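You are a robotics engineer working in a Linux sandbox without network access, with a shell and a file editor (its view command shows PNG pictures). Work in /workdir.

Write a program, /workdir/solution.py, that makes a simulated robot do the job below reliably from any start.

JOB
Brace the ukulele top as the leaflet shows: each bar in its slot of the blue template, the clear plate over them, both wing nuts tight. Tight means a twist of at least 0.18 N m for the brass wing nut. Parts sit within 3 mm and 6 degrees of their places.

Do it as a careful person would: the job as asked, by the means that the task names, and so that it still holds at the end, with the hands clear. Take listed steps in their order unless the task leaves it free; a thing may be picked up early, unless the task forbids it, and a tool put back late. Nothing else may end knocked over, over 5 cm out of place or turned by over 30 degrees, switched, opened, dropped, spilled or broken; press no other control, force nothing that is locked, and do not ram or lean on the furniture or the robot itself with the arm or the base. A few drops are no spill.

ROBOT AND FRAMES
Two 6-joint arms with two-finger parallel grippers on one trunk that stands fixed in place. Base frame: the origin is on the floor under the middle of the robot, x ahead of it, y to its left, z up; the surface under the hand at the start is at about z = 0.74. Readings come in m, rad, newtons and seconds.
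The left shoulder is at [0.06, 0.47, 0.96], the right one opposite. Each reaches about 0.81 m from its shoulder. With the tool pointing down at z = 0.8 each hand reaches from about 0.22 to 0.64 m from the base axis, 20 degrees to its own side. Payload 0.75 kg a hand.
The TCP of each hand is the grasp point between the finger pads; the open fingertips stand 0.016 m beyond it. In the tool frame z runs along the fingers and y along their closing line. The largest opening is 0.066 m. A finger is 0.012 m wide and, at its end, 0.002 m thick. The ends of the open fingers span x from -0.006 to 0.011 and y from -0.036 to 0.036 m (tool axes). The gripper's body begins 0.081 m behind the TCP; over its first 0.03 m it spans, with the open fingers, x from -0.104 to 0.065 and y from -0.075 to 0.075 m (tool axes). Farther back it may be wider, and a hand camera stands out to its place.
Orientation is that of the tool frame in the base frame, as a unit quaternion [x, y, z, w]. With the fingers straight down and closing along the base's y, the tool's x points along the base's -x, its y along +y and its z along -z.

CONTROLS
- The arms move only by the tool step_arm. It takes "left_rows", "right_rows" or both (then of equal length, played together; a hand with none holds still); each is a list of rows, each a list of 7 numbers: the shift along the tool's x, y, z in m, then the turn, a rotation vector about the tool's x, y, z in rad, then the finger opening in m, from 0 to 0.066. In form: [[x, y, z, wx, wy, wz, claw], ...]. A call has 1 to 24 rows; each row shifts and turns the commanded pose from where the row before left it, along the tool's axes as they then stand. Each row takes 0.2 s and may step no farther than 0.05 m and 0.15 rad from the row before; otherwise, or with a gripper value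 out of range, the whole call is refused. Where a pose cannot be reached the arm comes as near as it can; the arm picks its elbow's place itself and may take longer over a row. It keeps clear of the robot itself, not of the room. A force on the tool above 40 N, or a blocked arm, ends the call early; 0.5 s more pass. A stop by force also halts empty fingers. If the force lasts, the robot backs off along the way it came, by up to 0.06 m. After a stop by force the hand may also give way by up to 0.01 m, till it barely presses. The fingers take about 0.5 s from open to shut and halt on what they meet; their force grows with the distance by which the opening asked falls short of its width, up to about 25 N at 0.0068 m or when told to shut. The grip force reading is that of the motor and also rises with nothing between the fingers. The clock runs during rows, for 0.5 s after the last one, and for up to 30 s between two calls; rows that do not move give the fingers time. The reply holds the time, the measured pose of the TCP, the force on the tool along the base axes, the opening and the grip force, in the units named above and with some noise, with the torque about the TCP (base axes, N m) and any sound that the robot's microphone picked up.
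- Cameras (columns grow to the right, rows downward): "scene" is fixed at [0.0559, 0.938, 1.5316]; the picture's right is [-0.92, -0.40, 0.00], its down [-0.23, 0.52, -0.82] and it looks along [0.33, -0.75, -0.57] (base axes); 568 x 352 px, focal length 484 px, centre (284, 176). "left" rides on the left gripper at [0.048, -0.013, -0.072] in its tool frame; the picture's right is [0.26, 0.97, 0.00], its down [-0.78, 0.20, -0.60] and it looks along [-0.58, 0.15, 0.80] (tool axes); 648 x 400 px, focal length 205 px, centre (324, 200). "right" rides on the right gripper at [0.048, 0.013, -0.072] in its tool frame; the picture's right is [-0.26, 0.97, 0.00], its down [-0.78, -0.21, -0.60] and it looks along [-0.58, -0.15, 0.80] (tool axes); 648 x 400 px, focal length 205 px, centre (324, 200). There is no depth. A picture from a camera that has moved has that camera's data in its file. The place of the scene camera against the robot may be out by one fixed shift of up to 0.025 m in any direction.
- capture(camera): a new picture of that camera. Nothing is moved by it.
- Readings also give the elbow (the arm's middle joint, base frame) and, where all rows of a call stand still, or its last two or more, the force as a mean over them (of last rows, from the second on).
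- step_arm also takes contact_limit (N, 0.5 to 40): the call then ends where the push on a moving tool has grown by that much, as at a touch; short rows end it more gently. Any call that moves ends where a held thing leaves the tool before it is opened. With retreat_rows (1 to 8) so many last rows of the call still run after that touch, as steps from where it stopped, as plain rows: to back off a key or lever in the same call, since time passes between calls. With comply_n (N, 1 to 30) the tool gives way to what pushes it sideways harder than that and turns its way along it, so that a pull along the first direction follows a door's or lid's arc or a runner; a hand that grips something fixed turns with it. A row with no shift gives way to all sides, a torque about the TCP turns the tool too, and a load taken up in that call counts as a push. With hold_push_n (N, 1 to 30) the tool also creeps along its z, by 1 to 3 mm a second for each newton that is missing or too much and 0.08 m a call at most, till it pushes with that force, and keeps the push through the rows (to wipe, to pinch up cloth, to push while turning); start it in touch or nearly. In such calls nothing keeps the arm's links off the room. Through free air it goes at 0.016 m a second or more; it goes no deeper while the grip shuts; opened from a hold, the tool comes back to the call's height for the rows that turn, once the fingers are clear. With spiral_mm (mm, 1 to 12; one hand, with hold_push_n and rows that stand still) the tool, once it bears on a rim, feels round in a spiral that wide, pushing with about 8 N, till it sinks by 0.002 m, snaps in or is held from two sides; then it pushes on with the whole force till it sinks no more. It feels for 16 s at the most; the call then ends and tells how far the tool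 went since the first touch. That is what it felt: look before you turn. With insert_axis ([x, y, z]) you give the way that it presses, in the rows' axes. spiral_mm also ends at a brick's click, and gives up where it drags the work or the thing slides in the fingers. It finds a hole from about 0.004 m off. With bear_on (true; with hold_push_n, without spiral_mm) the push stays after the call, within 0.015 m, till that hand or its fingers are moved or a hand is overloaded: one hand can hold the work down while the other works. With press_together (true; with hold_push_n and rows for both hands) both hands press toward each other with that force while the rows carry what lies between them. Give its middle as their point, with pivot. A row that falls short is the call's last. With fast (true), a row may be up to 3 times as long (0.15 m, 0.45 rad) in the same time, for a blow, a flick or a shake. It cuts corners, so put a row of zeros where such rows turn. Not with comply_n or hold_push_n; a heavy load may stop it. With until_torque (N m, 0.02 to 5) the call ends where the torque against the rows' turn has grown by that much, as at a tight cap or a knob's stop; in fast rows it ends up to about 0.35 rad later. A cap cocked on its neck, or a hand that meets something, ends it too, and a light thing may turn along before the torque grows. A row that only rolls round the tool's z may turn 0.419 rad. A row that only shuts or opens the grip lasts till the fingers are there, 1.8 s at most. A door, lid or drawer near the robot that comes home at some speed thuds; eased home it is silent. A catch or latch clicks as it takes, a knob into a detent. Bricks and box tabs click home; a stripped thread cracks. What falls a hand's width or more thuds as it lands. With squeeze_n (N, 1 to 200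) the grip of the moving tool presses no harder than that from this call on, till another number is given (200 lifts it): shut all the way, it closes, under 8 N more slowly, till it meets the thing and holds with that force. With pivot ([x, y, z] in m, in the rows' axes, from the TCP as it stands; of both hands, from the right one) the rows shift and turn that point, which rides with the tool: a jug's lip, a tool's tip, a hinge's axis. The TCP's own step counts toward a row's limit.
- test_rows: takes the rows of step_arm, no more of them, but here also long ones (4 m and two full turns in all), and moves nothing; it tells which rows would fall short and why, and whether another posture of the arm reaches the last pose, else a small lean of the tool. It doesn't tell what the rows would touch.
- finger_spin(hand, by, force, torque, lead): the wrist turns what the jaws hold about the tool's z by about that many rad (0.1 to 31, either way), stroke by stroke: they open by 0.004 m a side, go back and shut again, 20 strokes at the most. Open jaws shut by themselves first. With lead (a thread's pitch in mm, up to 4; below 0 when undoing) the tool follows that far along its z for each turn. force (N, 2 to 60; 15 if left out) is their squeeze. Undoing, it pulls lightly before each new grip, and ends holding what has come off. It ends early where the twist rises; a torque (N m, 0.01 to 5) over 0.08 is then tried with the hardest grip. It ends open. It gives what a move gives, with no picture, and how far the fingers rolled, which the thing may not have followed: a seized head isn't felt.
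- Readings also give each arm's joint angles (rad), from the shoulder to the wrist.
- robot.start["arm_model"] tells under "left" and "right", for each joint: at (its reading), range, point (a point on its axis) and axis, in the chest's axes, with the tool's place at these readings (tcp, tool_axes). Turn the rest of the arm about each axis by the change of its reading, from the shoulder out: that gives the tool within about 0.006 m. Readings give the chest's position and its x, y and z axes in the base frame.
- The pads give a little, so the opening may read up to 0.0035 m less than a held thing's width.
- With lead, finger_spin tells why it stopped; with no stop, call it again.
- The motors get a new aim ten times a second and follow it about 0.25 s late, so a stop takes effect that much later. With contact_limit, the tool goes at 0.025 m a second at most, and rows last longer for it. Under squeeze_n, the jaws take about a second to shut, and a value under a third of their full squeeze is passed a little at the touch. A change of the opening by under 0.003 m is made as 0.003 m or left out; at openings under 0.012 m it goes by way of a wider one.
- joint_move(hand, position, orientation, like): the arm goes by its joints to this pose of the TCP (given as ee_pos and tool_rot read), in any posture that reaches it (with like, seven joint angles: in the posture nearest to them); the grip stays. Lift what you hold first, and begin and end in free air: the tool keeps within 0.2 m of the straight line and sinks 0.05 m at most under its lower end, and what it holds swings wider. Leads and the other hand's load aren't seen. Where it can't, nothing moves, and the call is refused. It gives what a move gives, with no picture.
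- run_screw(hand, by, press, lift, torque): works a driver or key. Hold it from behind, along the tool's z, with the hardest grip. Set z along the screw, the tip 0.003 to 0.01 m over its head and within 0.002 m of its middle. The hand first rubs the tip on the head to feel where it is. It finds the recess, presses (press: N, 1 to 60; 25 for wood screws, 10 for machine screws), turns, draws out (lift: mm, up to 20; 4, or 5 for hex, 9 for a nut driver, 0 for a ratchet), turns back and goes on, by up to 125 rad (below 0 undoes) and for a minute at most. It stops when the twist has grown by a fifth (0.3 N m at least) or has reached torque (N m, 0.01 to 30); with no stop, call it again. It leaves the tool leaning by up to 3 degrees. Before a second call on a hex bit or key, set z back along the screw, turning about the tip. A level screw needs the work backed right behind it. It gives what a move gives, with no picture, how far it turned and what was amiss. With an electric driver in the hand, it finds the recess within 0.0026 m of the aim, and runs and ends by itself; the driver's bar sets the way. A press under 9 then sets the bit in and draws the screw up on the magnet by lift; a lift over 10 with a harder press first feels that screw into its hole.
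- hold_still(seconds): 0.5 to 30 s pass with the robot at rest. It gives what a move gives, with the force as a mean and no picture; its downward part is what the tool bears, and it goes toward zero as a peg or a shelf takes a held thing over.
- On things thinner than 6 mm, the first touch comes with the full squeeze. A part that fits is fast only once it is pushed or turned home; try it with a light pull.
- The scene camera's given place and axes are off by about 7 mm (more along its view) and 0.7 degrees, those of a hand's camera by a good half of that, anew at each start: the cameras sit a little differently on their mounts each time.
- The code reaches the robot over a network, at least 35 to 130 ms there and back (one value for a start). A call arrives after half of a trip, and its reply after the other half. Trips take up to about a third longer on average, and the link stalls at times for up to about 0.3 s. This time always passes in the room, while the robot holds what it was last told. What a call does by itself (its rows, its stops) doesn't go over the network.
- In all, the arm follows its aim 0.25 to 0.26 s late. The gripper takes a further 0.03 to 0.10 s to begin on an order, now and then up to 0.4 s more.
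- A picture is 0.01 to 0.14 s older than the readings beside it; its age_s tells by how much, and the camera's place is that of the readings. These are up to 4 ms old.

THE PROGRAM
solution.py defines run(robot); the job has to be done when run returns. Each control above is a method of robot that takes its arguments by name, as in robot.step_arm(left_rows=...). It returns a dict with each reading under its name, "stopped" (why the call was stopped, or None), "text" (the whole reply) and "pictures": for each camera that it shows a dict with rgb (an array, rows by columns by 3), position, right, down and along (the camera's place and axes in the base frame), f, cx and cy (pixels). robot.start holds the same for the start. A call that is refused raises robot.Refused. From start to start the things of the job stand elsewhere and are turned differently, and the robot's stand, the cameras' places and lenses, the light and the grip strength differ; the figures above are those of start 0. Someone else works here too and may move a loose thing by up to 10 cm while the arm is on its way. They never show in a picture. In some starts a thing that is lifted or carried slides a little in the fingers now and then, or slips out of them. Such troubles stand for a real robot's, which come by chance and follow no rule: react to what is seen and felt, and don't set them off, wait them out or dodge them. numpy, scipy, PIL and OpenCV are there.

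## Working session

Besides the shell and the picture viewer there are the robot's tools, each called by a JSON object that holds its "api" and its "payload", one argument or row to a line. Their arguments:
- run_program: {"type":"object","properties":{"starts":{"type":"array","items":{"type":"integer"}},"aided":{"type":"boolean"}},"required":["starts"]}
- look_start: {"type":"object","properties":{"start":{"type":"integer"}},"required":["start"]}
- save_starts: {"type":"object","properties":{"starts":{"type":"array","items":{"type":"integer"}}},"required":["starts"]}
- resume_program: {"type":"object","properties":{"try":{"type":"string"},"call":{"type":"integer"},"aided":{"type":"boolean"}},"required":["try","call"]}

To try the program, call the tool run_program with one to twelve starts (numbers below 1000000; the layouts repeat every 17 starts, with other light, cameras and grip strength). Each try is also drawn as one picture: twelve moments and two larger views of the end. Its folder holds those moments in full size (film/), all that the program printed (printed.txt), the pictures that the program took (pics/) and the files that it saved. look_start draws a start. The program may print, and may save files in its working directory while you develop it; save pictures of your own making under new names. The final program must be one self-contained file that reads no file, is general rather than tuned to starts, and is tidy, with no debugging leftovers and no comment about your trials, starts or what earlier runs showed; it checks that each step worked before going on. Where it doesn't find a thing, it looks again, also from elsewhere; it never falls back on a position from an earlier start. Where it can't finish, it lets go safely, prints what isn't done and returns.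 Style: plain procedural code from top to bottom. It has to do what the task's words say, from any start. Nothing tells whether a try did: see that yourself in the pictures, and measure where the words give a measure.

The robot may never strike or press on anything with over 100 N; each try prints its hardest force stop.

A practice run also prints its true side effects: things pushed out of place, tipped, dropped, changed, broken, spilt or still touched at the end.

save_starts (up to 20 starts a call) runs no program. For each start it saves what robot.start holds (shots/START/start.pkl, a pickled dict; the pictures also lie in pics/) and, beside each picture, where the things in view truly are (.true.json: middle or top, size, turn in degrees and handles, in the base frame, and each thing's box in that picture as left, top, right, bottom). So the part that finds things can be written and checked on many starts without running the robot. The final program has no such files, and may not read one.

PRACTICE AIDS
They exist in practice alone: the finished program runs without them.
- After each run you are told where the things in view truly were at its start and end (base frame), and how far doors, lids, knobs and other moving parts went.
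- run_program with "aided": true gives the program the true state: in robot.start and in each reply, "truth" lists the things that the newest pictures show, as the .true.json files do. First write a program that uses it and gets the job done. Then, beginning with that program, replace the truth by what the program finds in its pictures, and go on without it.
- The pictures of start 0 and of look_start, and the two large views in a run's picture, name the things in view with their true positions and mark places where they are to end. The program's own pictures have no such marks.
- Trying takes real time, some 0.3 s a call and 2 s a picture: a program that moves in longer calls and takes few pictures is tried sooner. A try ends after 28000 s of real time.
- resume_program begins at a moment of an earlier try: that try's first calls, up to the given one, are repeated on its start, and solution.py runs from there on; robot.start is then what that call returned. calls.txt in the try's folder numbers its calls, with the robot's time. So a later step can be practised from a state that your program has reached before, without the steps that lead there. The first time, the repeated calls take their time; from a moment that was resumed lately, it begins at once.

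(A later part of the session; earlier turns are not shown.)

```bash
cd /workdir && cat src/30_grasp.py src/80_setup.py dev/common.py dev/hook.py dev/all.py dev/t8.py dev/exp7.py
```

```text
# ---------------------------------------------------------------- taking hold

def is_bar(thing):
    return thing["kind"] not in ("plate", "wing nut")


def grip_at(point, up, across, lean):
    """Tool pose in a part's frame: fingertips at the point, closing along across, coming from up
    and leaning about the closing line."""
    along = -turn(lean * across) @ up
    axes = np.c_[np.cross(across, along), across, along]
    return point - axes @ TIP, axes


def grips(kind, up):
    """Ways to hold a part from the side that faces along up (in its own frame): cost, grip, width."""
    half, found = HALF[kind], []
    if kind == "wing nut":
        side = unit(up * [0, 1, 1])
        for flip in (1, -1):
            for lean in np.arange(-48, 49, 8) * DEG:
                grip = grip_at(np.array([0, 0, 2.5 * MM]), side, np.array([flip, 0.0, 0]), lean)
                found.append((1 + abs(lean), shifted(grip, 3.5 * MM * grip[1][:, 2]), 2 * half[0]))
            if up[2] > 0.9:
                grip = grip_at(np.array([0, 0, -5.5 * MM]), UP, np.array([0.0, flip, 0]), 0)
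                found.append((0, (grip[0] * UP, grip[1]), 2 * half[1]))
        return found
    face = 1 + int(abs(up[2]) > abs(up[1]))
    up = np.eye(3)[face] * np.sign(up[face])
    across = np.cross(up, [1, 0, 0])
    rise = 1.5 * MM if face == 1 else 4.5 * MM
    for offset in np.linspace(-1, 1, 9) * (half[0] - 11 * MM):
        for lean in np.arange(-42, 43, 7) * DEG:
            point = np.array([offset, 0, 0]) + up * (rise + 5 * MM * abs(np.sin(lean)) - half[face])
            cost = 1.5 * lean ** 2 + (offset / (0.03 if kind == "plate" else 0.04)) ** 2
            found += [(cost, grip_at(point, up, flip * across, lean), 2 * half[3 - face]) for flip in (1, -1)]
    return found


def strain(hand, pose):
    """How awkward a pose is for an arm; infinite where it is out of reach."""
    q = joints_for(hand, pose)
    spare = np.minimum(q - JOINT_LOW, JOINT_HIGH - q)
    return np.inf if spare.min() < 0 else float(np.exp(-spare / 0.12).sum() + 0.1 * q[3] ** 2)


def hold_from_jaws(thing, hand, pose):
    """The grip that results when the jaws shut at this pose: they centre and square the part."""
    position, axes = compose(invert(pose), thing["pose"])
    shut = np.argmax(abs(axes[1]))
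    axis = axes[:, shut] * np.sign(axes[1, shut])
    swing = turn(np.cross(axis, [0, 1, 0]) / np.sinc(np.arccos(min(axis[1], 1)) / np.pi))
    return invert((TIP + (swing @ (position - TIP)) * [1, 0, 1], swing @ axes))


def inspect_grip(thing, views):
    """Fit the held part's outline in the hand's own pictures. Returns the share that agrees."""
    own = [{**view, "camera": camera_mount(view["hand"])} for view in views]
    spread = np.array([4 * MM, 0.4 * MM, 2.5 * MM, 1.5 * DEG, 0.6 * DEG, 0.7 * DEG]) * [1, 1, 0.3, 1, 1, 1]
    pose, share, information = fit_body(own, SHAPES[thing["kind"]], invert(thing["grip"]), tint_of(thing["kind"]), (8, 6, 4, 3, 2, 2), spread, slack=0.05 * MM)
    log("grip", thing["kind"], round(share, 2), difference(pose, invert(thing["grip"])) * 1000, np.sqrt(np.diag(np.linalg.inv(information + np.diag(1 / spread ** 2)))) * 1000)
    if share > 0.4:
        thing["grip"] = invert(pose)
    return share
# ---------------------------------------------------------------- getting ready

def begin(robot):
    JOB.clear()
    JOB.update(robot=robot, jig=(np.array([0.4, 0.0, 0.74]), np.eye(3)), place=HERE, filled=[], things=[])
    JOB["bottles"] = [(np.array([x, 0.34, 0]), s) for x, s in ((-0.03, [(23, 40), (15, 52)]), (0.045, [(14, 62), (7, 80)]), (0.115, [(11, 68), (6, 85)]), (0.19, [(19, 80), (10, 100)]))]
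    for hand in HANDS:
        ARM[hand] = {"fit": np.zeros(len(PRIOR)), "sightings": [], "tips": [], "opening": WIDE, "jig": HERE}
    note(robot.start)
    for hand in HANDS:
        take_over(hand)
        picture = robot.start["pictures"][hand]
        axes = Rotation.from_matrix(np.array([picture["right"], picture["down"], picture["along"]]).T).as_matrix()
        ARM[hand]["mount"] = compose(invert(ARM[hand]["command"]), (np.array(picture["position"]), axes))


def gaze(hand, target, distance, heading, pitch=0.0, roll=0.0, ahead=0.3):
    """Tool pose from which the camera has the target in the free part of its picture."""
    axes = about_z(heading) @ about_y(pitch) @ about_x(roll) @ DOWN
    sight = unit(np.array([-ahead, 0.1 * SIDE[hand], 1.0]))
    return target - axes @ (distance * sight + camera_mount(hand)[0]), axes


def locate_jig():
    best = None
    for hand in HANDS:
        view = make_view(hand, JOB["robot"].start["pictures"][hand])
        read = compose(JOB["jig"], view["camera"])
        agree, share, _ = search_jig(view, 0.25)
        if best is None or agree > best[0]:
            best = agree, compose(read, invert(view["camera"]))
    position, axes = best[1]
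    JOB["jig"] = np.array([position[0], position[1], 0.74]), about_z(np.arctan2(axes[1, 0], axes[0, 0]))
    return best[0]


def bearing(hand, point):
    """Direction from the shoulder to a point of the world."""
    offset = point - carry(invert(JOB["jig"]), shoulder(hand))
    return np.arctan2(offset[1], offset[0])


def learn_arm(hand):
    """Look at the jig from postures far apart, and fit the arm's errors to what is seen."""
    arm, cloud, solids = ARM[hand], hand_points(WIDE), obstacles(hand)
    poses = [gaze(hand, 0.03 * UP, distance, bearing(hand, np.zeros(3)) + heading, pitch, roll)
             for distance in (0.19, 0.26) for heading in (-1.8, -0.9, 0, 0.9, 1.8)
             for pitch in (-0.4, 0, 0.35) for roll in (-0.45, 0, 0.45)]
    poses = [pose for pose in poses if reachable(hand, pose) and clearance(pose, cloud, solids) > 0.04]
    spread = np.array([joints_for(hand, pose) for pose in poses]) * [4, 3, 2, 1.5, 1.5, 0.6]
    order = [int(np.argmin(norm(spread - spread.mean(0))))]
    while len(order) < 13:
        order.append(int(np.argmax(np.min([norm(spread - spread[i]) for i in order], 0))))
    views = []
    for i in sorted(order[:8], key=lambda i: spread[i, 5]) + order[8:]:
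        travel(hand, poses[i])
        views.append(look(hand))
        find_fingertips(hand, views)
        calibrate(hand)
        views[-1].update(camera=camera_at(hand, arm["q"]), clear=clear_of_fingers(views[-1]))
        trial = dict(views[-1])
        agree, share, information = search_jig(trial, 0.06) if len(arm["sightings"]) < 5 else track_jig(trial, (8, 6, 4, 3, 2, 2), (0.01, 0.03))
        log("calib", hand, agree, round(share, 2), difference(trial["camera"], views[-1]["camera"]) * 1000, len(arm["tips"]))
        if agree >= 100 and share > 0.35:
            doubt = 6 * np.linalg.inv(information) + np.diag(np.repeat([0.35 * MM, 0.06 * DEG], 3) ** 2)
            arm["sightings"].append((arm["q"], trial["camera"], np.linalg.cholesky(np.linalg.inv(doubt)).T))
            calibrate(hand)
        if len(arm["sightings"]) >= 8:
            break
    for view in views:
        view["camera"] = camera_at(hand, view["q"])
    log("fit", hand, arm["fit"] * 1000)
    return views


def viewpoint(hand, target, distance, heading, sight=-UP, ahead=0.2):
    """A pose within reach and clear of things from which the target is seen, as nearly as may be
    along the given line of sight and with the hand turned to the given heading."""
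    options = []
    for swing in (0, -0.4, 0.4, -0.8, 0.8, -1.3, 1.3, -2, 2):
        for pitch in np.arange(-0.9, 0.61, 0.15):
            for roll in np.arange(-0.75, 0.76, 0.25):
                for farther in (0, 0.03, 0.07):
                    pose = gaze(hand, target, distance + farther, heading + swing, pitch, roll, ahead)
                    seen = unit(target - carry(pose, ARM[hand]["mount"][0]))
                    options.append((norm(seen - sight) + 0.25 * abs(swing) + 5 * farther, pose))
    cloud, solids = cloud_of(hand), obstacles(hand)
    for _, pose in sorted(options, key=lambda option: option[0]):
        if reachable(hand, pose) and clearance(pose, cloud, solids) > 0.012:
            return pose
    return None


def look_at(hand, target, distance, heading, sight=-UP, ahead=0.2):
    pose = viewpoint(hand, np.asarray(target, float), distance, heading, sight, ahead)
    if pose is None:
        return None
    travel(hand, pose)
    return look(hand)


def true_things():
    T = {}
    JOB["things"] = []
    for x in {(x["name"], tuple(np.round(np.array(x["centre"]) / 0.004 + 0.37))): x for tr in [truths(JOB["robot"].start["truth"])] + [v["truth"] for v in DEV["views"]] for x in tr}.values():
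        kind = {"brass wing nut": "wing nut", "clear clamping plate": "plate"}.get(x["name"], x["name"])
        if kind in SHAPES and not any(norm(np.array(x["centre"]) - DEV["origin"] - t["pose"][0]) < 0.01 for t in JOB["things"]):
            p = np.array(x["centre"]) - DEV["origin"] + (kind == "plate") * 4 * MM * UP + (x["tilt"] == 0) * 0.5 * MM * UP
            JOB["things"].append(dict(kind=kind, pose=(p, about_z(x["yaw"] * DEG)), hand=None, grip=None, done=False, tilt=x["tilt"]))

def setup(robot, hands=("right", "left")):
    begin(robot); locate_jig(); true_things()
    for h in HANDS:
        p = (np.array([0.27, 0.44 * SIDE[h], 1.0]), DOWN)
        travel(h, compose(invert(JOB["jig"]), p))
        note(robot.joint_move(hand=h, position=list(map(float, p[0])), orientation=[0.0, 1.0, 0.0, 0.0]))
        take_over(h); ARM[h].update(command=p, goal=inverse(h, p))
    for h in hands:
        park(OTHER[h]); DEV["tag"] = "calib"; learn_arm(h); DEV["tag"] = "work"
    true_things(); mark("calibrated")

def slot_pose(n, end=1):
    _, x, y, heading, _, _ = SLOTS[n]
    return np.array([x * MM, y * MM, 36.4 * MM]), about_z(heading * DEG + (end < 0) * np.pi)

def simple_pick(h, thing, targets):
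    opts = []
    for cost, grip, width in grips(thing["kind"], thing["pose"][1][2]):
        a = strain(h, compose(thing["pose"], grip))
        if a < np.inf:
            for t in targets:
                opts.append((cost + a + strain(h, compose(t, grip)), grip, width, t))
    cost, grip, width, t = min(opts, key=lambda o: o[0])
    log("plan", h, thing["kind"], cost, show(grip))
    opening = min(width + 0.016, WIDE)
    pose = compose(thing["pose"], grip)
    travel(h, shifted(pose, 0.035 * UP), opening)
    v = look(h)
    spread = np.array([6 * MM, 6 * MM, 1 * MM, 1 * DEG, 1 * DEG, 6 * DEG])
    sc, p = search_body([v], SHAPES[thing["kind"]], [nudged(thing["pose"], np.r_[0, 0, 0, 0, 0, a * DEG]) for a in (-3, -1.5, 0, 1.5, 3)], tint_of(thing["kind"]), level_shifts(6 * MM, 0.75 * MM))[0]
    p, share, _ = fit_body([v], SHAPES[thing["kind"]], p, tint_of(thing["kind"]), (4, 3, 2, 2), spread, slack=0.1 * MM)
    log("hover", sc, show(p), share, true_near(thing["kind"], p[0]))
    if share > 0.4: thing["pose"] = p
    pose = compose(thing["pose"], grip)
    settle(h, shifted(pose, 0.014 * UP), tolerance=1.5 * MM)
    glide(h, pose, 0.003)
    log("at grasp", difference(pose, tool(h)) * 1000)
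    set_fingers(h, 0)
    log("gap", ARM[h]["gap"] * 1000, width * 1000, difference(pose, tool(h)) * 1000)
    thing.update(hand=h, grip=hold_from_jaws(thing, h, tool(h)))
    glide(h, shifted(pose, 0.04 * UP), 0.008)
    v = look(h); inspect_grip(thing, [v])
    log("lifted", show(pose_of(thing)), true_near(thing["kind"], pose_of(thing)[0]), ARM[h]["gap"] * 1000)
    return t, v


# ---- dev hooks
import pickle, time, traceback, base64, zlib
DEV = {"views": [], "calls": [], "log": open("log.txt", "w"), "truth": None, "clock": 0, "seen": {}, "marks": {}, "base": 0}
np.set_printoptions(linewidth=200, suppress=True, precision=2)
def log(*a):
    print(f"[{DEV['base'] + len(DEV['calls'])} {DEV['clock']:.0f}s]", *[round(float(x), 3) if isinstance(x, float) else x for x in a], file=DEV["log"], flush=True)
def mark(name=""):
    n = DEV["base"] + len(DEV["calls"])
    DEV["marks"][n] = pickle.dumps((n, ARM, {k: v for k, v in JOB.items() if k != "robot"}, DEV.get("origin"), DEV["seen"]))
    log("MARK", name)
def resumed(robot):
    if not STATE: return False
    n, a, j, DEV["origin"], DEV["seen"] = pickle.loads(zlib.decompress(base64.b64decode(STATE)))
    ARM.update(a); JOB.update(j); JOB["robot"] = robot; DEV["base"] = n
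    return True
def truths(t):
    for x in t or []:
        if "size" in x and x["name"] == "bracing jig" and DEV.get("origin") is None: DEV["origin"] = np.array([*x["centre"][:2], 0.74])
    return [x for x in t or [] if "size" in x]
def true_near(kind, p):
    name = {"wing nut": "brass wing nut", "plate": "clear clamping plate"}.get(kind, kind)
    c = [(np.array(x["centre"]) - DEV["origin"], x["yaw"], x["tilt"]) for x in DEV["truth"] or [] if x["name"] == name]
    if not c: return None
    c = min(c, key=lambda x: norm(x[0] - p))
    return f"({c[0][0]*1000:.0f},{c[0][1]*1000:.0f},{c[0][2]*1000:.0f} y{c[1]:.0f} T{c[2]})"
def show(pose):
    a = pose[1]
    return f"({pose[0][0]*1000:.1f},{pose[0][1]*1000:.1f},{pose[0][2]*1000:.1f} y{np.degrees(np.arctan2(a[1,0],a[0,0])):.1f} p{np.degrees(np.arcsin(a[2,0])):.1f} r{np.degrees(np.arctan2(a[2,1],a[2,2])):.1f})"
class Rec:
    def __init__(s, r): s.r = r; s.start = r.start; s.Refused = r.Refused; DEV["truth"] = truths(r.start.get("truth"))
    def __getattr__(s, n):
        def f(**k):
            try: o = getattr(s.r, n)(**k)
            except s.Refused as e:
                log("REFUSED", n, e); raise
            if o.get("truth") is not None: DEV["truth"] = truths(o["truth"])
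            DEV["clock"] = o.get("clock", DEV["clock"])
            d = dict(o)
            if d.get("pictures"): d["pictures"] = {c: {**p, "rgb": cv2.imencode(".png", p["rgb"])[1]} for c, p in d["pictures"].items()}
            DEV["calls"].append((n, k, d))
            if o.get("stopped"): log("STOPPED", n, o["stopped"])
            extra = [l for l in o.get("text", "").split("\n") if not l.startswith(("clock", "left_", "right_", "chest", "left joints", "right joints"))]
            if extra and n != "capture": log("TEXT", n, " | ".join(extra)[:500])
            return o
        return f
_look = look
def look(hand):
    v = _look(hand)
    DEV["views"].append({**{a: b for a, b in v.items() if a in ("hand", "f", "q", "centre", "gap", "camera")}, "call": len(DEV["calls"]) - 1, "n": DEV["base"] + len(DEV["calls"]), "tag": DEV.get("tag"),
                         "tools": {h: tool(h) for h in HANDS}, "gaps": {h: ARM[h]["gap"] for h in HANDS}, "mount": camera_mount(hand), "truth": DEV["truth"],
                         "things": [dict(t) for t in JOB["things"]], "place": JOB["place"], "filled": list(JOB["filled"])})
    return v
_run = run
def run(robot):
    t = time.time()
    try: _run(Rec(robot))
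    except Exception:
        log(traceback.format_exc()); print(traceback.format_exc()[-400:])
    mark("end")
    log("real time", time.time() - t, "cpu", time.process_time())
    pickle.dump({"start": robot.start, "calls": DEV["calls"], "views": DEV["views"], "arm": ARM, "job": {k: v for k, v in JOB.items() if k != "robot"}, "marks": DEV["marks"], "origin": DEV.get("origin")}, open("rec.pkl", "wb"))
import os
os.environ['OMP_NUM_THREADS']='1'; os.environ['OPENBLAS_NUM_THREADS']='1'
exec(open('/workdir/dev/mont.py').read())
src(*sorted(glob.glob('/workdir/src/[0-8]*.py')))
def log(*a): print(*a)
def use(run):
    R=load(run+'/' if False else run); ARM.clear(); ARM.update(R['arm']); JOB.clear(); JOB.update(R['job']); return R
def surv(s):
    V,a,j,T=pickle.load(open(f'/workdir/dev/s{s}.pkl','rb')); ARM.clear(); ARM.update(a); JOB.clear(); JOB.update(j)
    for v in V: v['rgb']=v['rgb'].astype(np.float32); v['clear']=clear_of_fingers(v)
    return V,T
def draw(v,parts,pose,k=4,r=None,pts=None,col=(0,255,0)):
    P,px,n=outline(v,parts,pose,2); c=px.mean(0); r=r or int(np.abs(px-c).max()+12)
    M=np.array([[k,0,k*(r-c[0])],[0,k,k*(r-c[1])]]); im=cv2.warpAffine(v['rgb'],M,(2*r*k,2*r*k),flags=cv2.INTER_CUBIC)
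    for p in px: cv2.circle(im,tuple(np.round(M@[*p,1]).astype(int)),1,col,-1)
    for p in (pts if pts is not None else []): cv2.circle(im,tuple(np.round(M@[*p,1]).astype(int)),1,(255,0,255),-1)
    return im
exec(open('/workdir/dev/all.py').read())
ims=[]
for s in (1,2,4,5,6,7,8,9,11,13,14,16):
    V,T=surv(s); JOB['things']=[]; JOB['place']=HERE; t=time.time()
    grid=level_grid(np.arange(*BENCH[0],CELL),np.arange(*BENCH[1],CELL),0.0); g=ground(grid); grid[...,2]=g+6*MM
    for h in HANDS: ARM[h]['q']=inverse(h,(np.array([0.27,0.44*SIDE[h],1.0]),DOWN))
    free=(distances(grid.reshape(-1,3),obstacles('left')).reshape(g.shape)>2*MM)*(g<0.02)
    m=standout(V,(-1,0.2,0.8),grid)*free; t1=time.time(); ims.append(np.dstack([m*255]*3))
    C={L:sorted(patches(m,grid,L*MM,(12 if L==26 else 9)*MM),key=lambda c:-c[0]) for L in (26,42,86,108)}
    out=[]
    for x in T:
        L={'long cross bar':108,'short cross bar':86,'long brace':86,'short brace':42,'brass wing nut':26}.get(x['name'])
        if not L: continue
        d=[norm(c[1][:2]-x['p'][:2]) for c in C[L]]; i=int(np.argmin(d)); c=C[L][i]
        if i>3 or d[i]>0.004: out.append(f"{L}:#{i} {c[0]:.2f} {d[i]*1000:.0f}mm {(c[2]/DEG-x['yaw']+90)%180-90:.0f}"+('*' if x['tilt'] else ''))
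    print(s,[len(c) for c in C.values()],round(t1-t,1),round(time.time()-t1,1),' | '.join(out))
montage(ims,4,'/workdir/v/a.png')
def run(robot):
    if not resumed(robot): setup(robot, ("left",))
    h = "left"; arm = ARM[h]
    variant = int(robot.start["pictures"]["left"]["rgb"].sum()) % 2
    for n, (kind, *_) in enumerate(SLOTS):
        c = [t for t in JOB["things"] if t["kind"] == kind and t["tilt"] == 0 and not t["done"]]
        if not c: continue
        thing = min(c, key=lambda t: t["pose"][0][1])
        t, v = simple_pick(h, thing, [slot_pose(n, 1), slot_pose(n, -1)])
        travel(h, shifted(compose(t, thing["grip"]), 0.016 * t[1][:, 1] + 0.022 * UP))
        v = look(h); inspect_grip(thing, [v]); jig = sight_jig(v)
        slot = compose(jig, t); G = thing["grip"]
        end = np.sign(G[1][0, 0])
        def at(x, y, z, pitch=0.0, yaw=0.0):
            return compose(compose(slot, (np.array([end * x, y, z]) * MM, about_z(yaw) @ about_y(end * pitch))), G)
        def where():
            p = compose(invert(slot), compose(tool(h), invert(G))); return np.r_[p[0] * [end, 1, 1], turn_of(p[1]) * [1, end, 1]] * 1000
        def go(ps): follow(h, [joints_for(h, at(*p)) for p in ps]); log("   ", where(), arm["force"])
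        def res(tag): look(h); log("RESULT", tag, variant, kind, where(), show(t), true_near(kind, t[0]), true_near("bracing jig", t[0]), round(arm["gap"] * 1000, 1))
        x0 = -1.5 * variant
        settle(h, at(x0, 0, 9), 0.008 * UP, 1.0 * MM, 4); log("   ", where())
        go([(x0, 0, 7.5), (x0, 0, 6)])
        res("above")
        set_fingers(h, 2 * HALF[kind][1] + 0.7 * MM)
        res("caged")
        go([(x0, 0, 4), (x0, 0, 3)])
        if variant: go([(x, y, 2.5) for x, y in zip(np.linspace(-1.5, 3, 20), 3 * np.sin(np.arange(1, 21) * np.pi / 5))])
        else: go([(2 * np.sin(a / 2), 3 * np.sin(a), 2.5) for a in np.arange(1, 21) * np.pi / 5])
        res("swept")
        set_fingers(h, 2 * HALF[kind][1] + 8 * MM)
        thing.update(hand=None, done=True, pose=t); JOB["filled"].append(n)
        glide(h, shifted(at(0, 0, 0), 0.035 * UP), 0.008)
        res("free")
        mark("bar")
```

```bash
cd /workdir && cat dev/exp8.py dev/exp9.py dev/exp3.py dev/layouts.py
```

```text
def resync(h):
    p = forward(h, ARM[h]["q"])
    note(JOB["robot"].joint_move(hand=h, position=list(map(float, p[0])), orientation=list(map(float, Rotation.from_matrix(p[1]).as_quat()))))
    take_over(h)

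def plate_grips(end):
    found = []
    for offset in ((-74, 74) if end else np.arange(-60, 61, 10)):
        for lean in np.arange(-48, 49, 6) * DEG:
            for roll in np.arange(-28, 29, 4) * DEG:
                for flip in (1, -1):
                    opening = 0.020 * np.cos(roll) + 0.018 * abs(np.sin(roll)) + 0.012
                    point = np.array([offset * MM, 0, -6 * MM + 5 * MM * abs(np.sin(lean)) + opening / 2 * abs(np.sin(roll))])
                    r = about_x(roll)
                    cost = 0.7 * lean ** 2 + (roll / 0.25) ** 2 + (0 if end else (offset / 28) ** 2)
                    found.append((cost, grip_at(point, r @ UP, flip * r[:, 1], lean), opening, (offset, round(lean / DEG), round(roll / DEG), flip)))
    return sorted(found, key=lambda f: f[0])

def plate_plan(plate, end, hands=HANDS):
    best = (np.inf,)
    for cost, grip, opening, d in plate_grips(end):
        if cost > best[0]: break
        for h in hands:
            pose = compose(plate["pose"], grip)
            c = cost + 0.5 * strain(h, pose)
            if c < best[0] and reachable(h, shifted(pose, 0.04 * UP)) and clearance(pose, hand_points(opening), obstacles(h, plate)) > -0.5 * MM:
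                if end or reachable(h, compose((np.array([0, 0, 0.08]), plate["pose"][1]), grip)): best = (c, h, grip, opening, d)
    return best

def find_plate(h, plate):
    views = [v for v in (look_at(h, plate["pose"][0] + [0, 0.03 * SIDE[h], 0], 0.2, a) for a in (0,)) if v]
    sc, p = search_body(views, SHAPES["plate"], [nudged(plate["pose"], np.r_[0, 0, 0, 0, 0, a * DEG]) for a in range(-8, 9, 2)], tint_of("plate"), level_shifts(15 * MM, 1 * MM))[0]
    p, share, _ = fit_body(views, SHAPES["plate"], p, tint_of("plate"), (4, 3, 2, 2), np.array([6 * MM, 6 * MM, 0.5 * MM, 0.2 * DEG, 0.2 * DEG, 6 * DEG]), slack=0.1 * MM)
    log("plate seen", sc, show(p), share, true_near("plate", p[0]))
    if share > 0.5: plate["pose"] = p

def take(h, thing, grip, opening):
    pose = compose(thing["pose"], grip)
    travel(h, shifted(pose, 0.04 * UP), opening)
    look(h)
    settle(h, shifted(pose, 0.018 * UP), tolerance=1.5 * MM)
    glide(h, pose, 0.003)
    log("at grasp", difference(pose, tool(h)) * 1000)
    set_fingers(h, 0)
    log("gap", ARM[h]["gap"] * 1000, difference(pose, tool(h)) * 1000)
    thing.update(hand=h, grip=hold_from_jaws(thing, h, tool(h)))
    look(h); log("  shut", true_near(thing["kind"], thing["pose"][0]))
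    return pose

def fixed(v):
    fix = fix_on_jig(v, 0.03)
    log("fix", v["hand"], None if fix is None else difference(compose(JOB["place"], fix[0]), v["camera"]) * 1000)
    if fix is not None: v["camera"] = compose(JOB["place"], fix[0])
    return v

def watch_plate(h, plate, broad):
    o = OTHER[h]; p = pose_of(plate); views = []
    for sight in ([0.75, -0.35 * SIDE[o], -0.8], [-0.1, -0.5 * SIDE[o], -1])[:1 + broad]:
        v = look_at(o, np.array([0, 0.03 * SIDE[o], 0.07]), 0.17, 0 if sight[0] > 0.5 else -SIDE[o] * np.pi / 2, unit(np.array(sight))) if broad else look(o)
        if v: views.append(fixed(v))
    views.append(fixed(look(h)))
    p = pose_of(plate); g = tool(h); pivot = carry(g, TIP * 0.5)
    if broad:
        cands = [(pivot + R @ (p[0] - pivot), R @ p[1]) for R in (about_x(a * DEG) @ about_y(b * DEG) for a in range(-15, 16, 3) for b in range(-24, 25, 8))]
        ax = np.arange(-4, 5, 2) * MM
        sc, p = search_body(views, SHAPES["plate"], cands, tint_of("plate"), np.stack(np.meshgrid(ax, ax, ax), -1).reshape(-1, 3))[0]
    q, share, info = fit_body(views, SHAPES["plate"], p, tint_of("plate"), (5, 4, 3, 2, 2), np.array([4 * MM] * 3 + [4 * DEG, 6 * DEG, 2 * DEG]), slack=0.3 * MM)
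    log("watch", show(pose_of(plate)), "->", show(q), share, true_near("plate", q[0]), true_near("bracing jig", q[0]), np.sqrt(np.diag(np.linalg.inv(info + np.eye(6)))) * 1000)
    if share > 0.5 and plate["hand"]: plate["grip"] = compose(invert(q), g)
    return q

def do_plate(variant):
    plate = next(t for t in JOB["things"] if t["kind"] == "plate")
    c, h, grip, opening, d = plate_plan(plate, False); log("plan", c, h, d)
    if c > 3.5 and variant:
        c, h, grip, opening, d = plate_plan(plate, True); log("drag plan", c, h, d)
        park(OTHER[h]); find_plate(h, plate)
        pose = take(h, plate, grip, opening)
        shift = np.array([-0.022, 0.065 * SIDE[h], 0.001])
        glide(h, shifted(pose, shift), 0.005)
        set_fingers(h, opening); plate.update(hand=None, pose=shifted(plate["pose"], shift * [1, 1, 0]))
        glide(h, shifted(pose, shift + 0.04 * UP), 0.008)
        find_plate(h, plate)
        c, h, grip, opening, d = plate_plan(plate, False); log("plan", c, h, d)
    park(OTHER[h]); find_plate(h, plate)
    pose = take(h, plate, grip, opening)
    glide(h, shifted(pose, 0.03 * UP), 0.004); look(h); log("lifted", show(pose_of(plate)), true_near("plate", plate["pose"][0]), ARM[h]["gap"] * 1000)
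    glide(h, shifted(pose, 0.085 * UP), 0.006)
    heading = about_z(np.sign(plate["pose"][1][1, 0]) * np.pi / 2)
    def at(x, y, z): return compose(compose(JOB["place"], (np.array([x, y, 67 + 17 + z]) * MM, heading)), plate["grip"])
    glide(h, at(0, 0, 28), 0.01); look(h); log("over", show(pose_of(plate)), true_near("plate", plate["pose"][0]), ARM[h]["gap"] * 1000)
    mark("plate over")
    watch_plate(h, plate, 1)
    settle(h, at(0, 0, 12), 0.008 * UP, 1 * MM, 3); watch_plate(h, plate, 0)
    settle(h, at(0, 0, 3.5), 0.008 * UP, 0.6 * MM, 6); watch_plate(h, plate, 0)
    mark("plate aimed")
    G = plate["grip"]
    for z in (1.5, -0.5, -2.5, -5, -8): follow(h, [joints_for(h, at(0, 0, z))]); log("  down", show(pose_of(plate)), ARM[h]["force"])
    q = watch_plate(h, plate, 0); plate["grip"] = G
    ends = carry(q, np.array([[0.146, 0, -0.017], [-0.146, 0, -0.017]])); log("RESULT first", ends.ravel() * 1000)
    if ends[:, 2].max() > 0.064:
        set_fingers(h, 0.0207)
        follow(h, [joints_for(h, at(3 * np.sin(a), 2 * np.sin(a / 2), -1)) for a in np.arange(1, 21) * np.pi / 5])
        look(OTHER[h]); log("RESULT swept", true_near("plate", q[0]))
    else:
        glide(h, at(0, 0, -30), 0.004)
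    set_fingers(h, 0.03); plate.update(hand=None, pose=(np.array([0, 0, 0.051]), heading))
    glide(h, shifted(aim_of(h), 0.04 * UP), 0.008)
    look(h); r = true_near("plate", q[0]); log("RESULT free", r, true_near("bracing jig", q[0])); print("plate", d, r)
    mark("plate done")
    return ",4" in r.split(" ")[0][-5:]

def do_nut(spiral, own):
    robot = JOB["robot"]; h = "right"; arm = ARM[h]; park("left")
    opts = [(strain(h, compose(t["pose"], g)) + strain(h, shifted(compose(t["pose"], g), 0.04 * UP)), t, g) for t in JOB["things"] if t["kind"] == "wing nut" and t["tilt"] == 0 for c, g, w in grips("wing nut", UP) if c == 0]
    opts = [o for o in opts if o[0] < np.inf]
    if not opts: return log("no nut")
    _, nut, grip = min(opts, key=lambda o: o[0])
    travel(h, shifted(compose(nut["pose"], grip), 0.035 * UP), 0.03)
    v = look(h); K = "wing nut"
    sc, p = search_body([v], SHAPES[K], [nudged(nut["pose"], np.r_[0, 0, 0, 0, 0, a * DEG]) for a in (-6, 0, 6)], tint_of(K), level_shifts(6 * MM, 0.75 * MM))[0]
    p, share, _ = fit_body([v], SHAPES[K], p, tint_of(K), (4, 3, 2, 2), np.array([6 * MM, 6 * MM, 0.5 * MM, 1 * DEG, 1 * DEG, 8 * DEG]), slack=0.1 * MM)
    log("hover", sc, show(p), share, true_near(K, p[0]))
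    if share > 0.5: nut["pose"] = p
    pose = take(h, nut, grip, 0.027)
    glide(h, shifted(pose, 0.04 * UP), 0.008); inspect_grip(nut, [look(h)])
    log("in hand", show(invert(nut["grip"])), show(pose_of(nut)), true_near(K, pose_of(nut)[0]))
    G = nut["grip"]
    def at(z, yaw, jig): return compose(jig, (np.array([0, -STUD_Y, STUD_TOP + (8.5 + z) * MM]), about_z(yaw)))
    yaw = min(np.arange(0, 360, 10) * DEG, key=lambda a: abs(joints_for(h, compose(at(0, a, HERE), G))[5] - 0.0))
    travel(h, compose(at(14, yaw + 1.5, JOB["place"]), G)); v = look(h); inspect_grip(nut, [v]); j = sight_jig(v); log("jig", j and show(j))
    travel(h, compose(at(14, yaw, JOB["place"]), G)); v = look(h); inspect_grip(nut, [v]); jig = sight_jig(v) or JOB["place"]; log("jig", show(jig))
    look_at("left", np.array([0, -0.12, 0.07]), 0.16, -np.pi / 2, unit(np.array([0.2, -1, -0.8])), 0.3)
    G = nut["grip"]
    settle(h, compose(at(3, yaw, jig), G), 0.008 * UP, 0.6 * MM, 6)
    def res(tag):
        look("left"); t = true_near(K, np.array([0, -STUD_Y, 0.07])); look(h)
        log("NUT", tag, show(compose(invert(jig), compose(tool(h), invert(G)))), t, true_near("bracing jig", np.zeros(3)), round(arm["gap"] * 1000, 1), round(arm["q"][5], 2), arm["force"], arm["torque"])
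    res("above"); mark("nut aimed")
    follow(h, [joints_for(h, compose(at(z, yaw, jig), G)) for z in (1.5, 0, -1.5, -3)]); res("touch")
    if spiral: note(robot.step_arm(right_rows=[[0, 0, 0, 0, 0, 0, 0]] * 3, hold_push_n=6, spiral_mm=4)); res("spiral")
    else: note(robot.step_arm(right_rows=[[0, 0, 0, 0, 0, 0, 0]] * 8, hold_push_n=4)); res("push")
    mark("nut on")
    if own:
        for k in range(8):
            note(robot.step_arm(right_rows=[[0, 0, 0, 0, 0, np.pi / 8, 0]] * (4 if k == 0 else 8), until_torque=0.25)); res("stroke")
            note(robot.step_arm(right_rows=[[0, 0, 0, 0, 0, 0, 0.044]] + [[0, 0, 0, 0, 0, -np.pi / 8, 0.044]] * 8 + [[0, 0, 0.0005, 0, 0, 0, 0.044]] + [[0, 0, 0, 0, 0, 0, 0]]))
    else:
        note(robot.finger_spin(hand=h, by=6.3, lead=1.0, force=15)); res("spin")
    for k in range(3):
        o = note(robot.finger_spin(hand=h, by=31, lead=1.0, force=20, torque=0.25)); res("spin")
    note(robot.step_arm(right_rows=[[0, 0, 0, 0, 0, 0, 0.03]] + [[0, 0, -0.01, 0, 0, 0, 0.03]] * 4)); res("free")

def run(robot):
    if not resumed(robot): setup(robot)
    v = int(robot.start["pictures"]["left"]["rgb"].sum()); log("variant", v % 2, v // 2 % 2, v // 4 % 2)
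    if do_plate(v % 2): do_nut(v // 2 % 2, v // 4 % 2)
def roll(h, angle, pace, **options):
    n = int(abs(angle) / pace) + 1
    return follow(h, [ARM[h]["goal"] + np.eye(6)[5] * angle * (i + 1) / n for i in range(n)], **options)

def take(h, thing, grip, opening):
    pose = compose(thing["pose"], grip)
    settle(h, shifted(pose, 0.018 * UP), tolerance=1.5 * MM)
    glide(h, pose, 0.003)
    set_fingers(h, 0)
    thing.update(hand=h, grip=hold_from_jaws(thing, h, tool(h)))
    return pose

def run(robot):
    resumed(robot); h = "right"; arm = ARM[h]; park("left"); K = "wing nut"
    opts = [(strain(h, compose(t["pose"], g)) + strain(h, shifted(compose(t["pose"], g), 0.04 * UP)), t, g) for t in JOB["things"] if t["kind"] == "wing nut" and t["tilt"] == 0 for c, g, w in grips("wing nut", UP) if c == 0]
    _, nut, grip = min(opts, key=lambda o: o[0])
    travel(h, shifted(compose(nut["pose"], grip), 0.035 * UP), 0.027)
    pose = take(h, nut, grip, 0.027)
    glide(h, shifted(pose, 0.04 * UP), 0.008); inspect_grip(nut, [look(h)])
    G = nut["grip"]
    def at(z, yaw, jig): return compose(jig, (np.array([0, -STUD_Y, z * MM]), about_z(yaw)))
    yaw = min(np.arange(0, 360, 10) * DEG, key=lambda a: abs(joints_for(h, compose(at(70, a, HERE), G))[5] + 1.57))
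    travel(h, compose(at(90, yaw, JOB["place"]), G)); v = look(h); inspect_grip(nut, [v]); jig = sight_jig(v) or JOB["place"]; log("jig", show(jig))
    G = nut["grip"]
    settle(h, compose(at(78.5, yaw, jig), G), 0.008 * UP, 0.8 * MM, 4)
    def res(tag, pic=True):
        if pic: look(h)
        log("NUT", tag, show(compose(invert(jig), compose(tool(h), invert(G)))), pic and true_near(K, np.array([0, -STUD_Y, 0.07])), pic and true_near("bracing jig", np.zeros(3)), round(arm["gap"] * 1000, 1), round(arm["q"][5], 3), round(inverse(h, arm["command"])[5] - arm["q"][5], 3), arm["force"], arm["torque"])
    res("above")
    glide(h, compose(at(72, yaw, jig), G), 0.0015); res("touch")
    glide(h, compose(at(63.5, yaw, jig), G), 0.0015); res("landed")
    mark("nut on")
    z = 65
    for k in range(34):
        ok = roll(h, np.pi, 0.2, until_torque=0.15); res(f"stroke {k}", k % 2 or not ok)
        if not ok: break
        set_fingers(h, 0.044, 0); roll(h, -np.pi, 0.4); z -= 0.5
        goal = compose(at(z, yaw, jig), grip); miss = difference(goal, tool(h))
        if norm(miss[:3]) > 1.5 * MM: settle(h, goal, 0.008 * UP, 1.0 * MM, 2); log("resettle", miss * 1000, difference(goal, tool(h)) * 1000)
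        set_fingers(h, 0, 0)
    mark("seat")
    for k in range(45):
        roll(h, 0.04, 0.021); res("tight", k % 5 == 4)
        if abs(arm["torque"][2]) > 1.5: break
def run(robot):
    begin(robot); locate_jig()
    for h in HANDS:
        p = (np.array([0.27, 0.44 * SIDE[h], 1.0]), DOWN)
        travel(h, compose(invert(JOB["jig"]), p))
        note(robot.joint_move(hand=h, position=list(map(float, p[0])), orientation=[0.0, 1.0, 0.0, 0.0]))
        log("jm", h, (inverse(h, p) - ARM[h]["q"]) * 1000)
        take_over(h); ARM[h].update(command=p, goal=inverse(h, p))
    for h in ("right", "left"):
        DEV["tag"] = "calib"; learn_arm(h); DEV["tag"] = "survey"
        s = SIDE[h]
        T = [(-0.09, 0.255), (0.05, 0.255), (0.19, 0.265)] if s > 0 else [(-0.04, -0.225), (0.14, -0.225)]
        for x, y in T: look_at(h, (x, y, 0.01), 0.21, -s * np.pi / 2)
        for x, y in T[::-1]: look_at(h, (x, y, 0.01), 0.19, 0)
        for y in ((0.04, 0.1) if s > 0 else (-0.09, -0.02)):
            g = (np.array([0.0, y, 0.085]), about_z(-s * np.pi / 2 if s > 0 else 0) @ DOWN)
            if not reachable(h, g): continue
            travel(h, shifted(g, 0.015 * UP))
            for i in range(4):
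                e = approach(h, g, 0.015 * UP); log("appr", h, e * 1000, ARM[h]["trim"] * 1000, ARM[h]["way"])
        park(h)
import json,pickle
import sys
for s in map(int,sys.argv[1:]):
    seen={}
    for c in ['scene','left','right']:
        for t in json.load(open(f'shots/{s}/pics/000_{c}.true.json'))['things']:
            if 'size' not in t:
                continue
            seen[(t['name'],tuple(t['centre']))]=t
    st=pickle.load(open(f'shots/{s}/start.pkl','rb'))
    jig=[t for t in seen.values() if t['name']=='bracing jig'][0]
    j=jig['centre']
    print('---',s,'jig',j,jig['yaw'],'L',st['left_ee_pos'],'R',st['right_ee_pos'],st['pictures']['scene']['position'])
    o=[]
    for k,t in seen.items():
        if not any(w in k[0] for w in('bar','brace','nut','plate')): continue
        n={'long cross bar':'LC','short cross bar':'SC','long brace':'LB','short brace':'SB','clear clamping plate':'P','brass wing nut':'N'}[k[0]]
        c=t['centre']
        o.append(f"{n}({(c[0]-j[0])*1000:.0f},{(c[1]-j[1])*1000:.0f},z{c[2]*1000-740:.0f},y{t['yaw']:.0f}"+(f",T{t['tilt']}" if t['tilt'] else '')+')')
    print('   ',' '.join(o))
```

```bash
cd /workdir && python3 dev/layouts.py 0 1 2 3 4 5 6 7 8 9 10 11 12 13 14 15 16 | cut -c1-420; cat dev/mont.py dev/load.py; ls runs | tail -30; ls start0/pics
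```

```text
--- 0 jig [0.413, -0.065, 0.777] -90.0 L [0.3485, 0.23, 1.0877] R [0.3357, -0.1072, 0.9965] [0.0559 0.938  1.5316]
    LC(205,238,z13,y-90) SC(160,238,z13,y-90) LB(107,268,z13,y81) LB(70,238,z13,y-90) LB(25,238,z13,y-90) SB(-20,238,z13,y-90) SB(-97,247,z13,y59) P(175,0,z20,y-90) N(-72,-206,z15,y-61) N(199,-193,z15,y76)
--- 1 jig [0.463, -0.015, 0.777] -90.0 L [0.3487, 0.2298, 1.024] R [0.3456, -0.067, 0.9888] [0.1472 0.7853 1.7712]
    LC(205,238,z13,y-90) SC(160,238,z13,y-90) LB(115,238,z13,y-90) LB(70,238,z13,y-90) LB(4,214,z13,y180) SB(-28,273,z13,y9) SB(-102,298,z13,y-136,T14) P(175,0,z20,y-90) N(124,-263,z6,y-24,T125) N(-74,-233,z15,y15)
--- 2 jig [0.463, 0.085, 0.777] -90.0 L [0.3557, 0.3884, 1.0143] R [0.3528, -0.0057, 0.9934] [-0.0617  0.8199  1.7174]
    LC(-9,244,z13,y-89) SC(167,219,z13,y83) LB(92,276,z13,y-179) LB(106,312,z3,y-4,T90) LB(25,238,z13,y-90) SB(-98,291,z13,y-54) SB(-60,257,z13,y85) P(175,0,z20,y-90) N(177,-219,z15,y95) N(-51,-215,z15,y-48)
--- 3 jig [0.313, 0.135, 0.777] -90.0 L [0.3196, 0.3674, 1.0705] R [0.3522, 0.0031, 0.9624] [-0.2506  1.2133  1.9248]
    LC(164,256,z13,y-118) SC(-108,314,z11,y-95,T10) LB(115,238,z13,y-90) LB(70,238,z13,y-90) LB(25,238,z13,y-90) SB(-91,188,z13,y179) SB(-5,236,z13,y89) P(175,0,z20,y-90) N(153,-195,z15,y-11) N(0,-220,z15,y-93)
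--- 4 jig [0.413, -0.115, 0.777] -90.0 L [0.3613, 0.2091, 1.0582] R [0.3245, -0.138, 1.0313] [ 0.2248 -0.6873  1.4914]
    LC(205,238,z13,y-90) SC(251,290,z4,y76,T90) LB(109,265,z13,y101) LB(70,238,z13,y-90) LB(-103,294,z13,y110) SB(-20,238,z13,y-90) SB(-61,228,z13,y-100) P(175,0,z20,y-90) N(-51,-194,z15,y21) N(65,-224,z15,y27)
--- 5 jig [0.413, -0.015, 0.777] -90.0 L [0.3134, 0.1637, 1.067] R [0.2826, -0.0562, 1.0479] [0.231 0.725 1.339]
    LC(205,238,z13,y-90) SC(23,229,z13,y86) LB(134,234,z13,y28) LB(70,238,z13,y-90) LB(-21,256,z13,y109) SB(-105,309,z11,y75,T13) SB(-125,-6,z6,y-83) P(175,0,z20,y-90) N(-70,-198,z15,y-33) N(57,-262,z6,y-179,T125)
--- 6 jig [0.313, 0.035, 0.777] -90.0 L [0.4138, 0.4083, 1.0838] R [0.3523, 0.0062, 0.9626] [-0.2889 -0.6699  2.1406]
    LC(205,238,z13,y-90) SC(160,238,z13,y-90) LB(143,305,z7,y180,T125) LB(70,238,z13,y-90) LB(-18,282,z13,y173) SB(129,198,z13,y-86) P(175,0,z20,y-90) N(-14,-261,z6,y-176,T125) N(-67,-223,z15,y54)
--- 7 jig [0.413, -0.015, 0.777] -90.0 L [0.3713, 0.2566, 1.054] R [0.3479, -0.0553, 0.9635] [0.1181 0.6503 1.89  ]
    LC(205,238,z13,y-90) SC(-4,238,z13,y162) LB(115,238,z13,y-90) LB(61,249,z13,y88) LB(-132,252,z6,y105,T180) SB(-34,185,z13,y11) SB(-2,278,z13,y-173) P(175,0,z20,y-90) N(169,-232,z15,y-74)
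--- 8 jig [0.363, -0.065, 0.777] -90.0 L [0.3658, 0.2012, 0.9909] R [0.2793, -0.0714, 1.0439] [0.1864 0.5801 1.4089]
    LC(205,238,z13,y-90) SC(160,238,z13,y-90) LB(131,223,z13,y87) LB(79,253,z13,y79) LB(25,238,z13,y-90) SB(-79,288,z13,y-163) SB(-20,240,z13,y162) P(175,0,z20,y-90) N(11,-210,z15,y-136) N(-91,-250,z10,y68,T17)
--- 9 jig [0.463, 0.085, 0.777] -90.0 L [0.4251, 0.3982, 1.0674] R [0.2872, -0.0239, 1.042] [ 0.1083 -0.8642  1.5605]
    LC(205,238,z13,y-90) SC(160,238,z13,y-90) LB(115,238,z13,y-90) LB(70,238,z13,y-90) LB(8,254,z13,y89) SB(-121,282,z10,y52,T14) SB(-124,198,z6,y-92) P(175,0,z20,y-90) N(176,-259,z6,y180,T125) N(-32,-229,z15,y136)
--- 10 jig [0.313, 0.135, 0.777] -90.0 L [0.3824, 0.4346, 1.0209] R [0.2843, 0.0483, 0.9626] [-0.8375 -0.9724  2.2688]
    LC(205,238,z13,y-90) SC(160,238,z13,y-90) LB(115,238,z13,y-90) LB(-8,237,z13,y-103) LB(25,238,z13,y-90) P(175,0,z20,y-90) N(-58,-233,z15,y-114) N(129,-229,z15,y91)
--- 11 jig [0.463, -0.015, 0.777] -90.0 L [0.3504, 0.2259, 1.0791] R [0.3501, -0.0342, 1.0054] [0.093  1.0169 1.5337]
    LC(202,307,z4,y-179,T90) SC(160,238,z13,y-90) LB(115,238,z13,y-90) LB(70,238,z13,y-90) LB(32,261,z13,y96) SB(-27,229,z13,y-139) SB(-106,298,z13,y-160,T14) P(175,0,z20,y-90) N(31,-217,z15,y-160) N(131,-228,z15,y-155)
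--- 12 jig [0.363, 0.085, 0.777] -90.0 L [0.3364, 0.3355, 0.994] R [0.3517, 0.0166, 0.9583] [-0.2181 -0.6368  2.205 ]
    LC(205,238,z13,y-90) SC(160,238,z13,y-90) LB(125,220,z13,y76) LB(70,238,z13,y-90) LB(-75,232,z13,y75) SB(4,236,z13,y-168) SB(48,255,z13,y-92) P(175,0,z20,y-90) N(153,-238,z15,y-4,T14) N(45,-215,z15,y28)
--- 13 jig [0.363, -0.015, 0.777] -90.0 L [0.4102, 0.3137, 1.0451] R [0.3519, -0.0093, 0.9634] [ 0.1873 -0.65    1.4473]
    LC(205,238,z13,y-90) SC(94,247,z13,y86) LB(254,328,z6,y-67) LB(53,221,z13,y92) LB(25,238,z13,y-90) SB(-42,280,z13,y121) P(175,0,z20,y-90) N(-28,-260,z6,y0,T125) N(-90,-252,z7,y-1,T90)
--- 14 jig [0.413, 0.085, 0.777] -90.0 L [0.291, 0.3703, 1.0396] R [0.2874, 0.019, 0.9631] [ 0.0778 -0.5884  1.8729]
    LC(205,238,z13,y-90) SC(160,238,z13,y-90) LB(115,238,z13,y-90) LB(70,238,z13,y-90) LB(25,238,z13,y-90) SB(-20,279,z13,y166) SB(-116,279,z11,y-161,T14) P(175,0,z20,y-90) N(201,-255,z7,y-174,T90) N(-77,-235,z15,y-21)
--- 15 jig [0.413, -0.015, 0.777] -90.0 L [0.3481, 0.2316, 1.0588] R [0.3512, -0.016, 0.9628] [-0.0638  0.9267  1.543 ]
    LC(205,238,z13,y-90) SC(160,238,z13,y-90) LB(115,238,z13,y-90) LB(70,238,z13,y-90) LB(25,238,z13,y-90) SB(-20,238,z13,y-90) SB(-90,315,z10,y-76,T10) P(175,0,z20,y-90) N(-87,-220,z15,y-76) N(-1,-218,z15,y-131)
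--- 16 jig [0.463, 0.085, 0.777] -90.0 L [0.3615, 0.4155, 1.0193] R [0.352, 0.014, 0.9624] [-0.2176  1.3434  1.6997]
    LC(205,238,z13,y-90) SC(160,238,z13,y-90) LB(115,238,z13,y-90) LB(93,261,z13,y-92) LB(25,238,z13,y-90) SB(-74,281,z13,y134) SB(-112,240,z12,y166,T17) P(175,0,z20,y-90) N(139,-254,z7,y-176,T90) N(-79,-234,z15,y-73)
exec(open('/workdir/dev/load.py').read())
import cv2, numpy as np
def montage(imgs, cols, path, labels=None):
    h=max(i.shape[0] for i in imgs); w=max(i.shape[1] for i in imgs)
    rows=(len(imgs)+cols-1)//cols
    M=np.zeros((rows*h,cols*w,3),np.uint8)
    for k,i in enumerate(imgs):
        i=np.clip(i,0,255).astype(np.uint8).copy()
        if labels: cv2.putText(i,str(labels[k]),(4,14),0,0.45,(255,255,0),1)
        M[k//cols*h:k//cols*h+i.shape[0],k%cols*w:k%cols*w+i.shape[1]]=i
    cv2.imwrite(path,M[...,::-1])
import pickle,glob,sys,time,json
def src(*fs):
    for f in fs: exec(compile(open(f).read(),f,'exec'),sys._getframe(1).f_globals)
def load(run):
    import cv2,numpy as np
    np.set_printoptions(linewidth=220,suppress=True,precision=2)
    R=pickle.load(open((glob.glob(f'/workdir/runs/{run}/rec.pkl')+glob.glob(f'/workdir/runs/{run}*/rec.pkl'))[0],'rb'))
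    for v in R['views']:
        v['rgb']=cv2.imdecode(R['calls'][v['call']][2]['pictures'][v['hand']]['rgb'],1).astype(np.float32)
    return R
010_start5
010_start6
010_start7
010_start8
010_start9
011_start10
012_start10
013_start10
013_start12
013_start20
013_start27
013_start29
013_start3
014_start10
014_start12
014_start27
014_start3
015_start0
015_start1
015_start10
015_start11
015_start18
015_start2
015_start28
015_start4
015_start5
015_start6
015_start8
015_start9
016_start8
000_left.json
000_left.png
000_right.json
000_right.png
000_scene.json
000_scene.png
```

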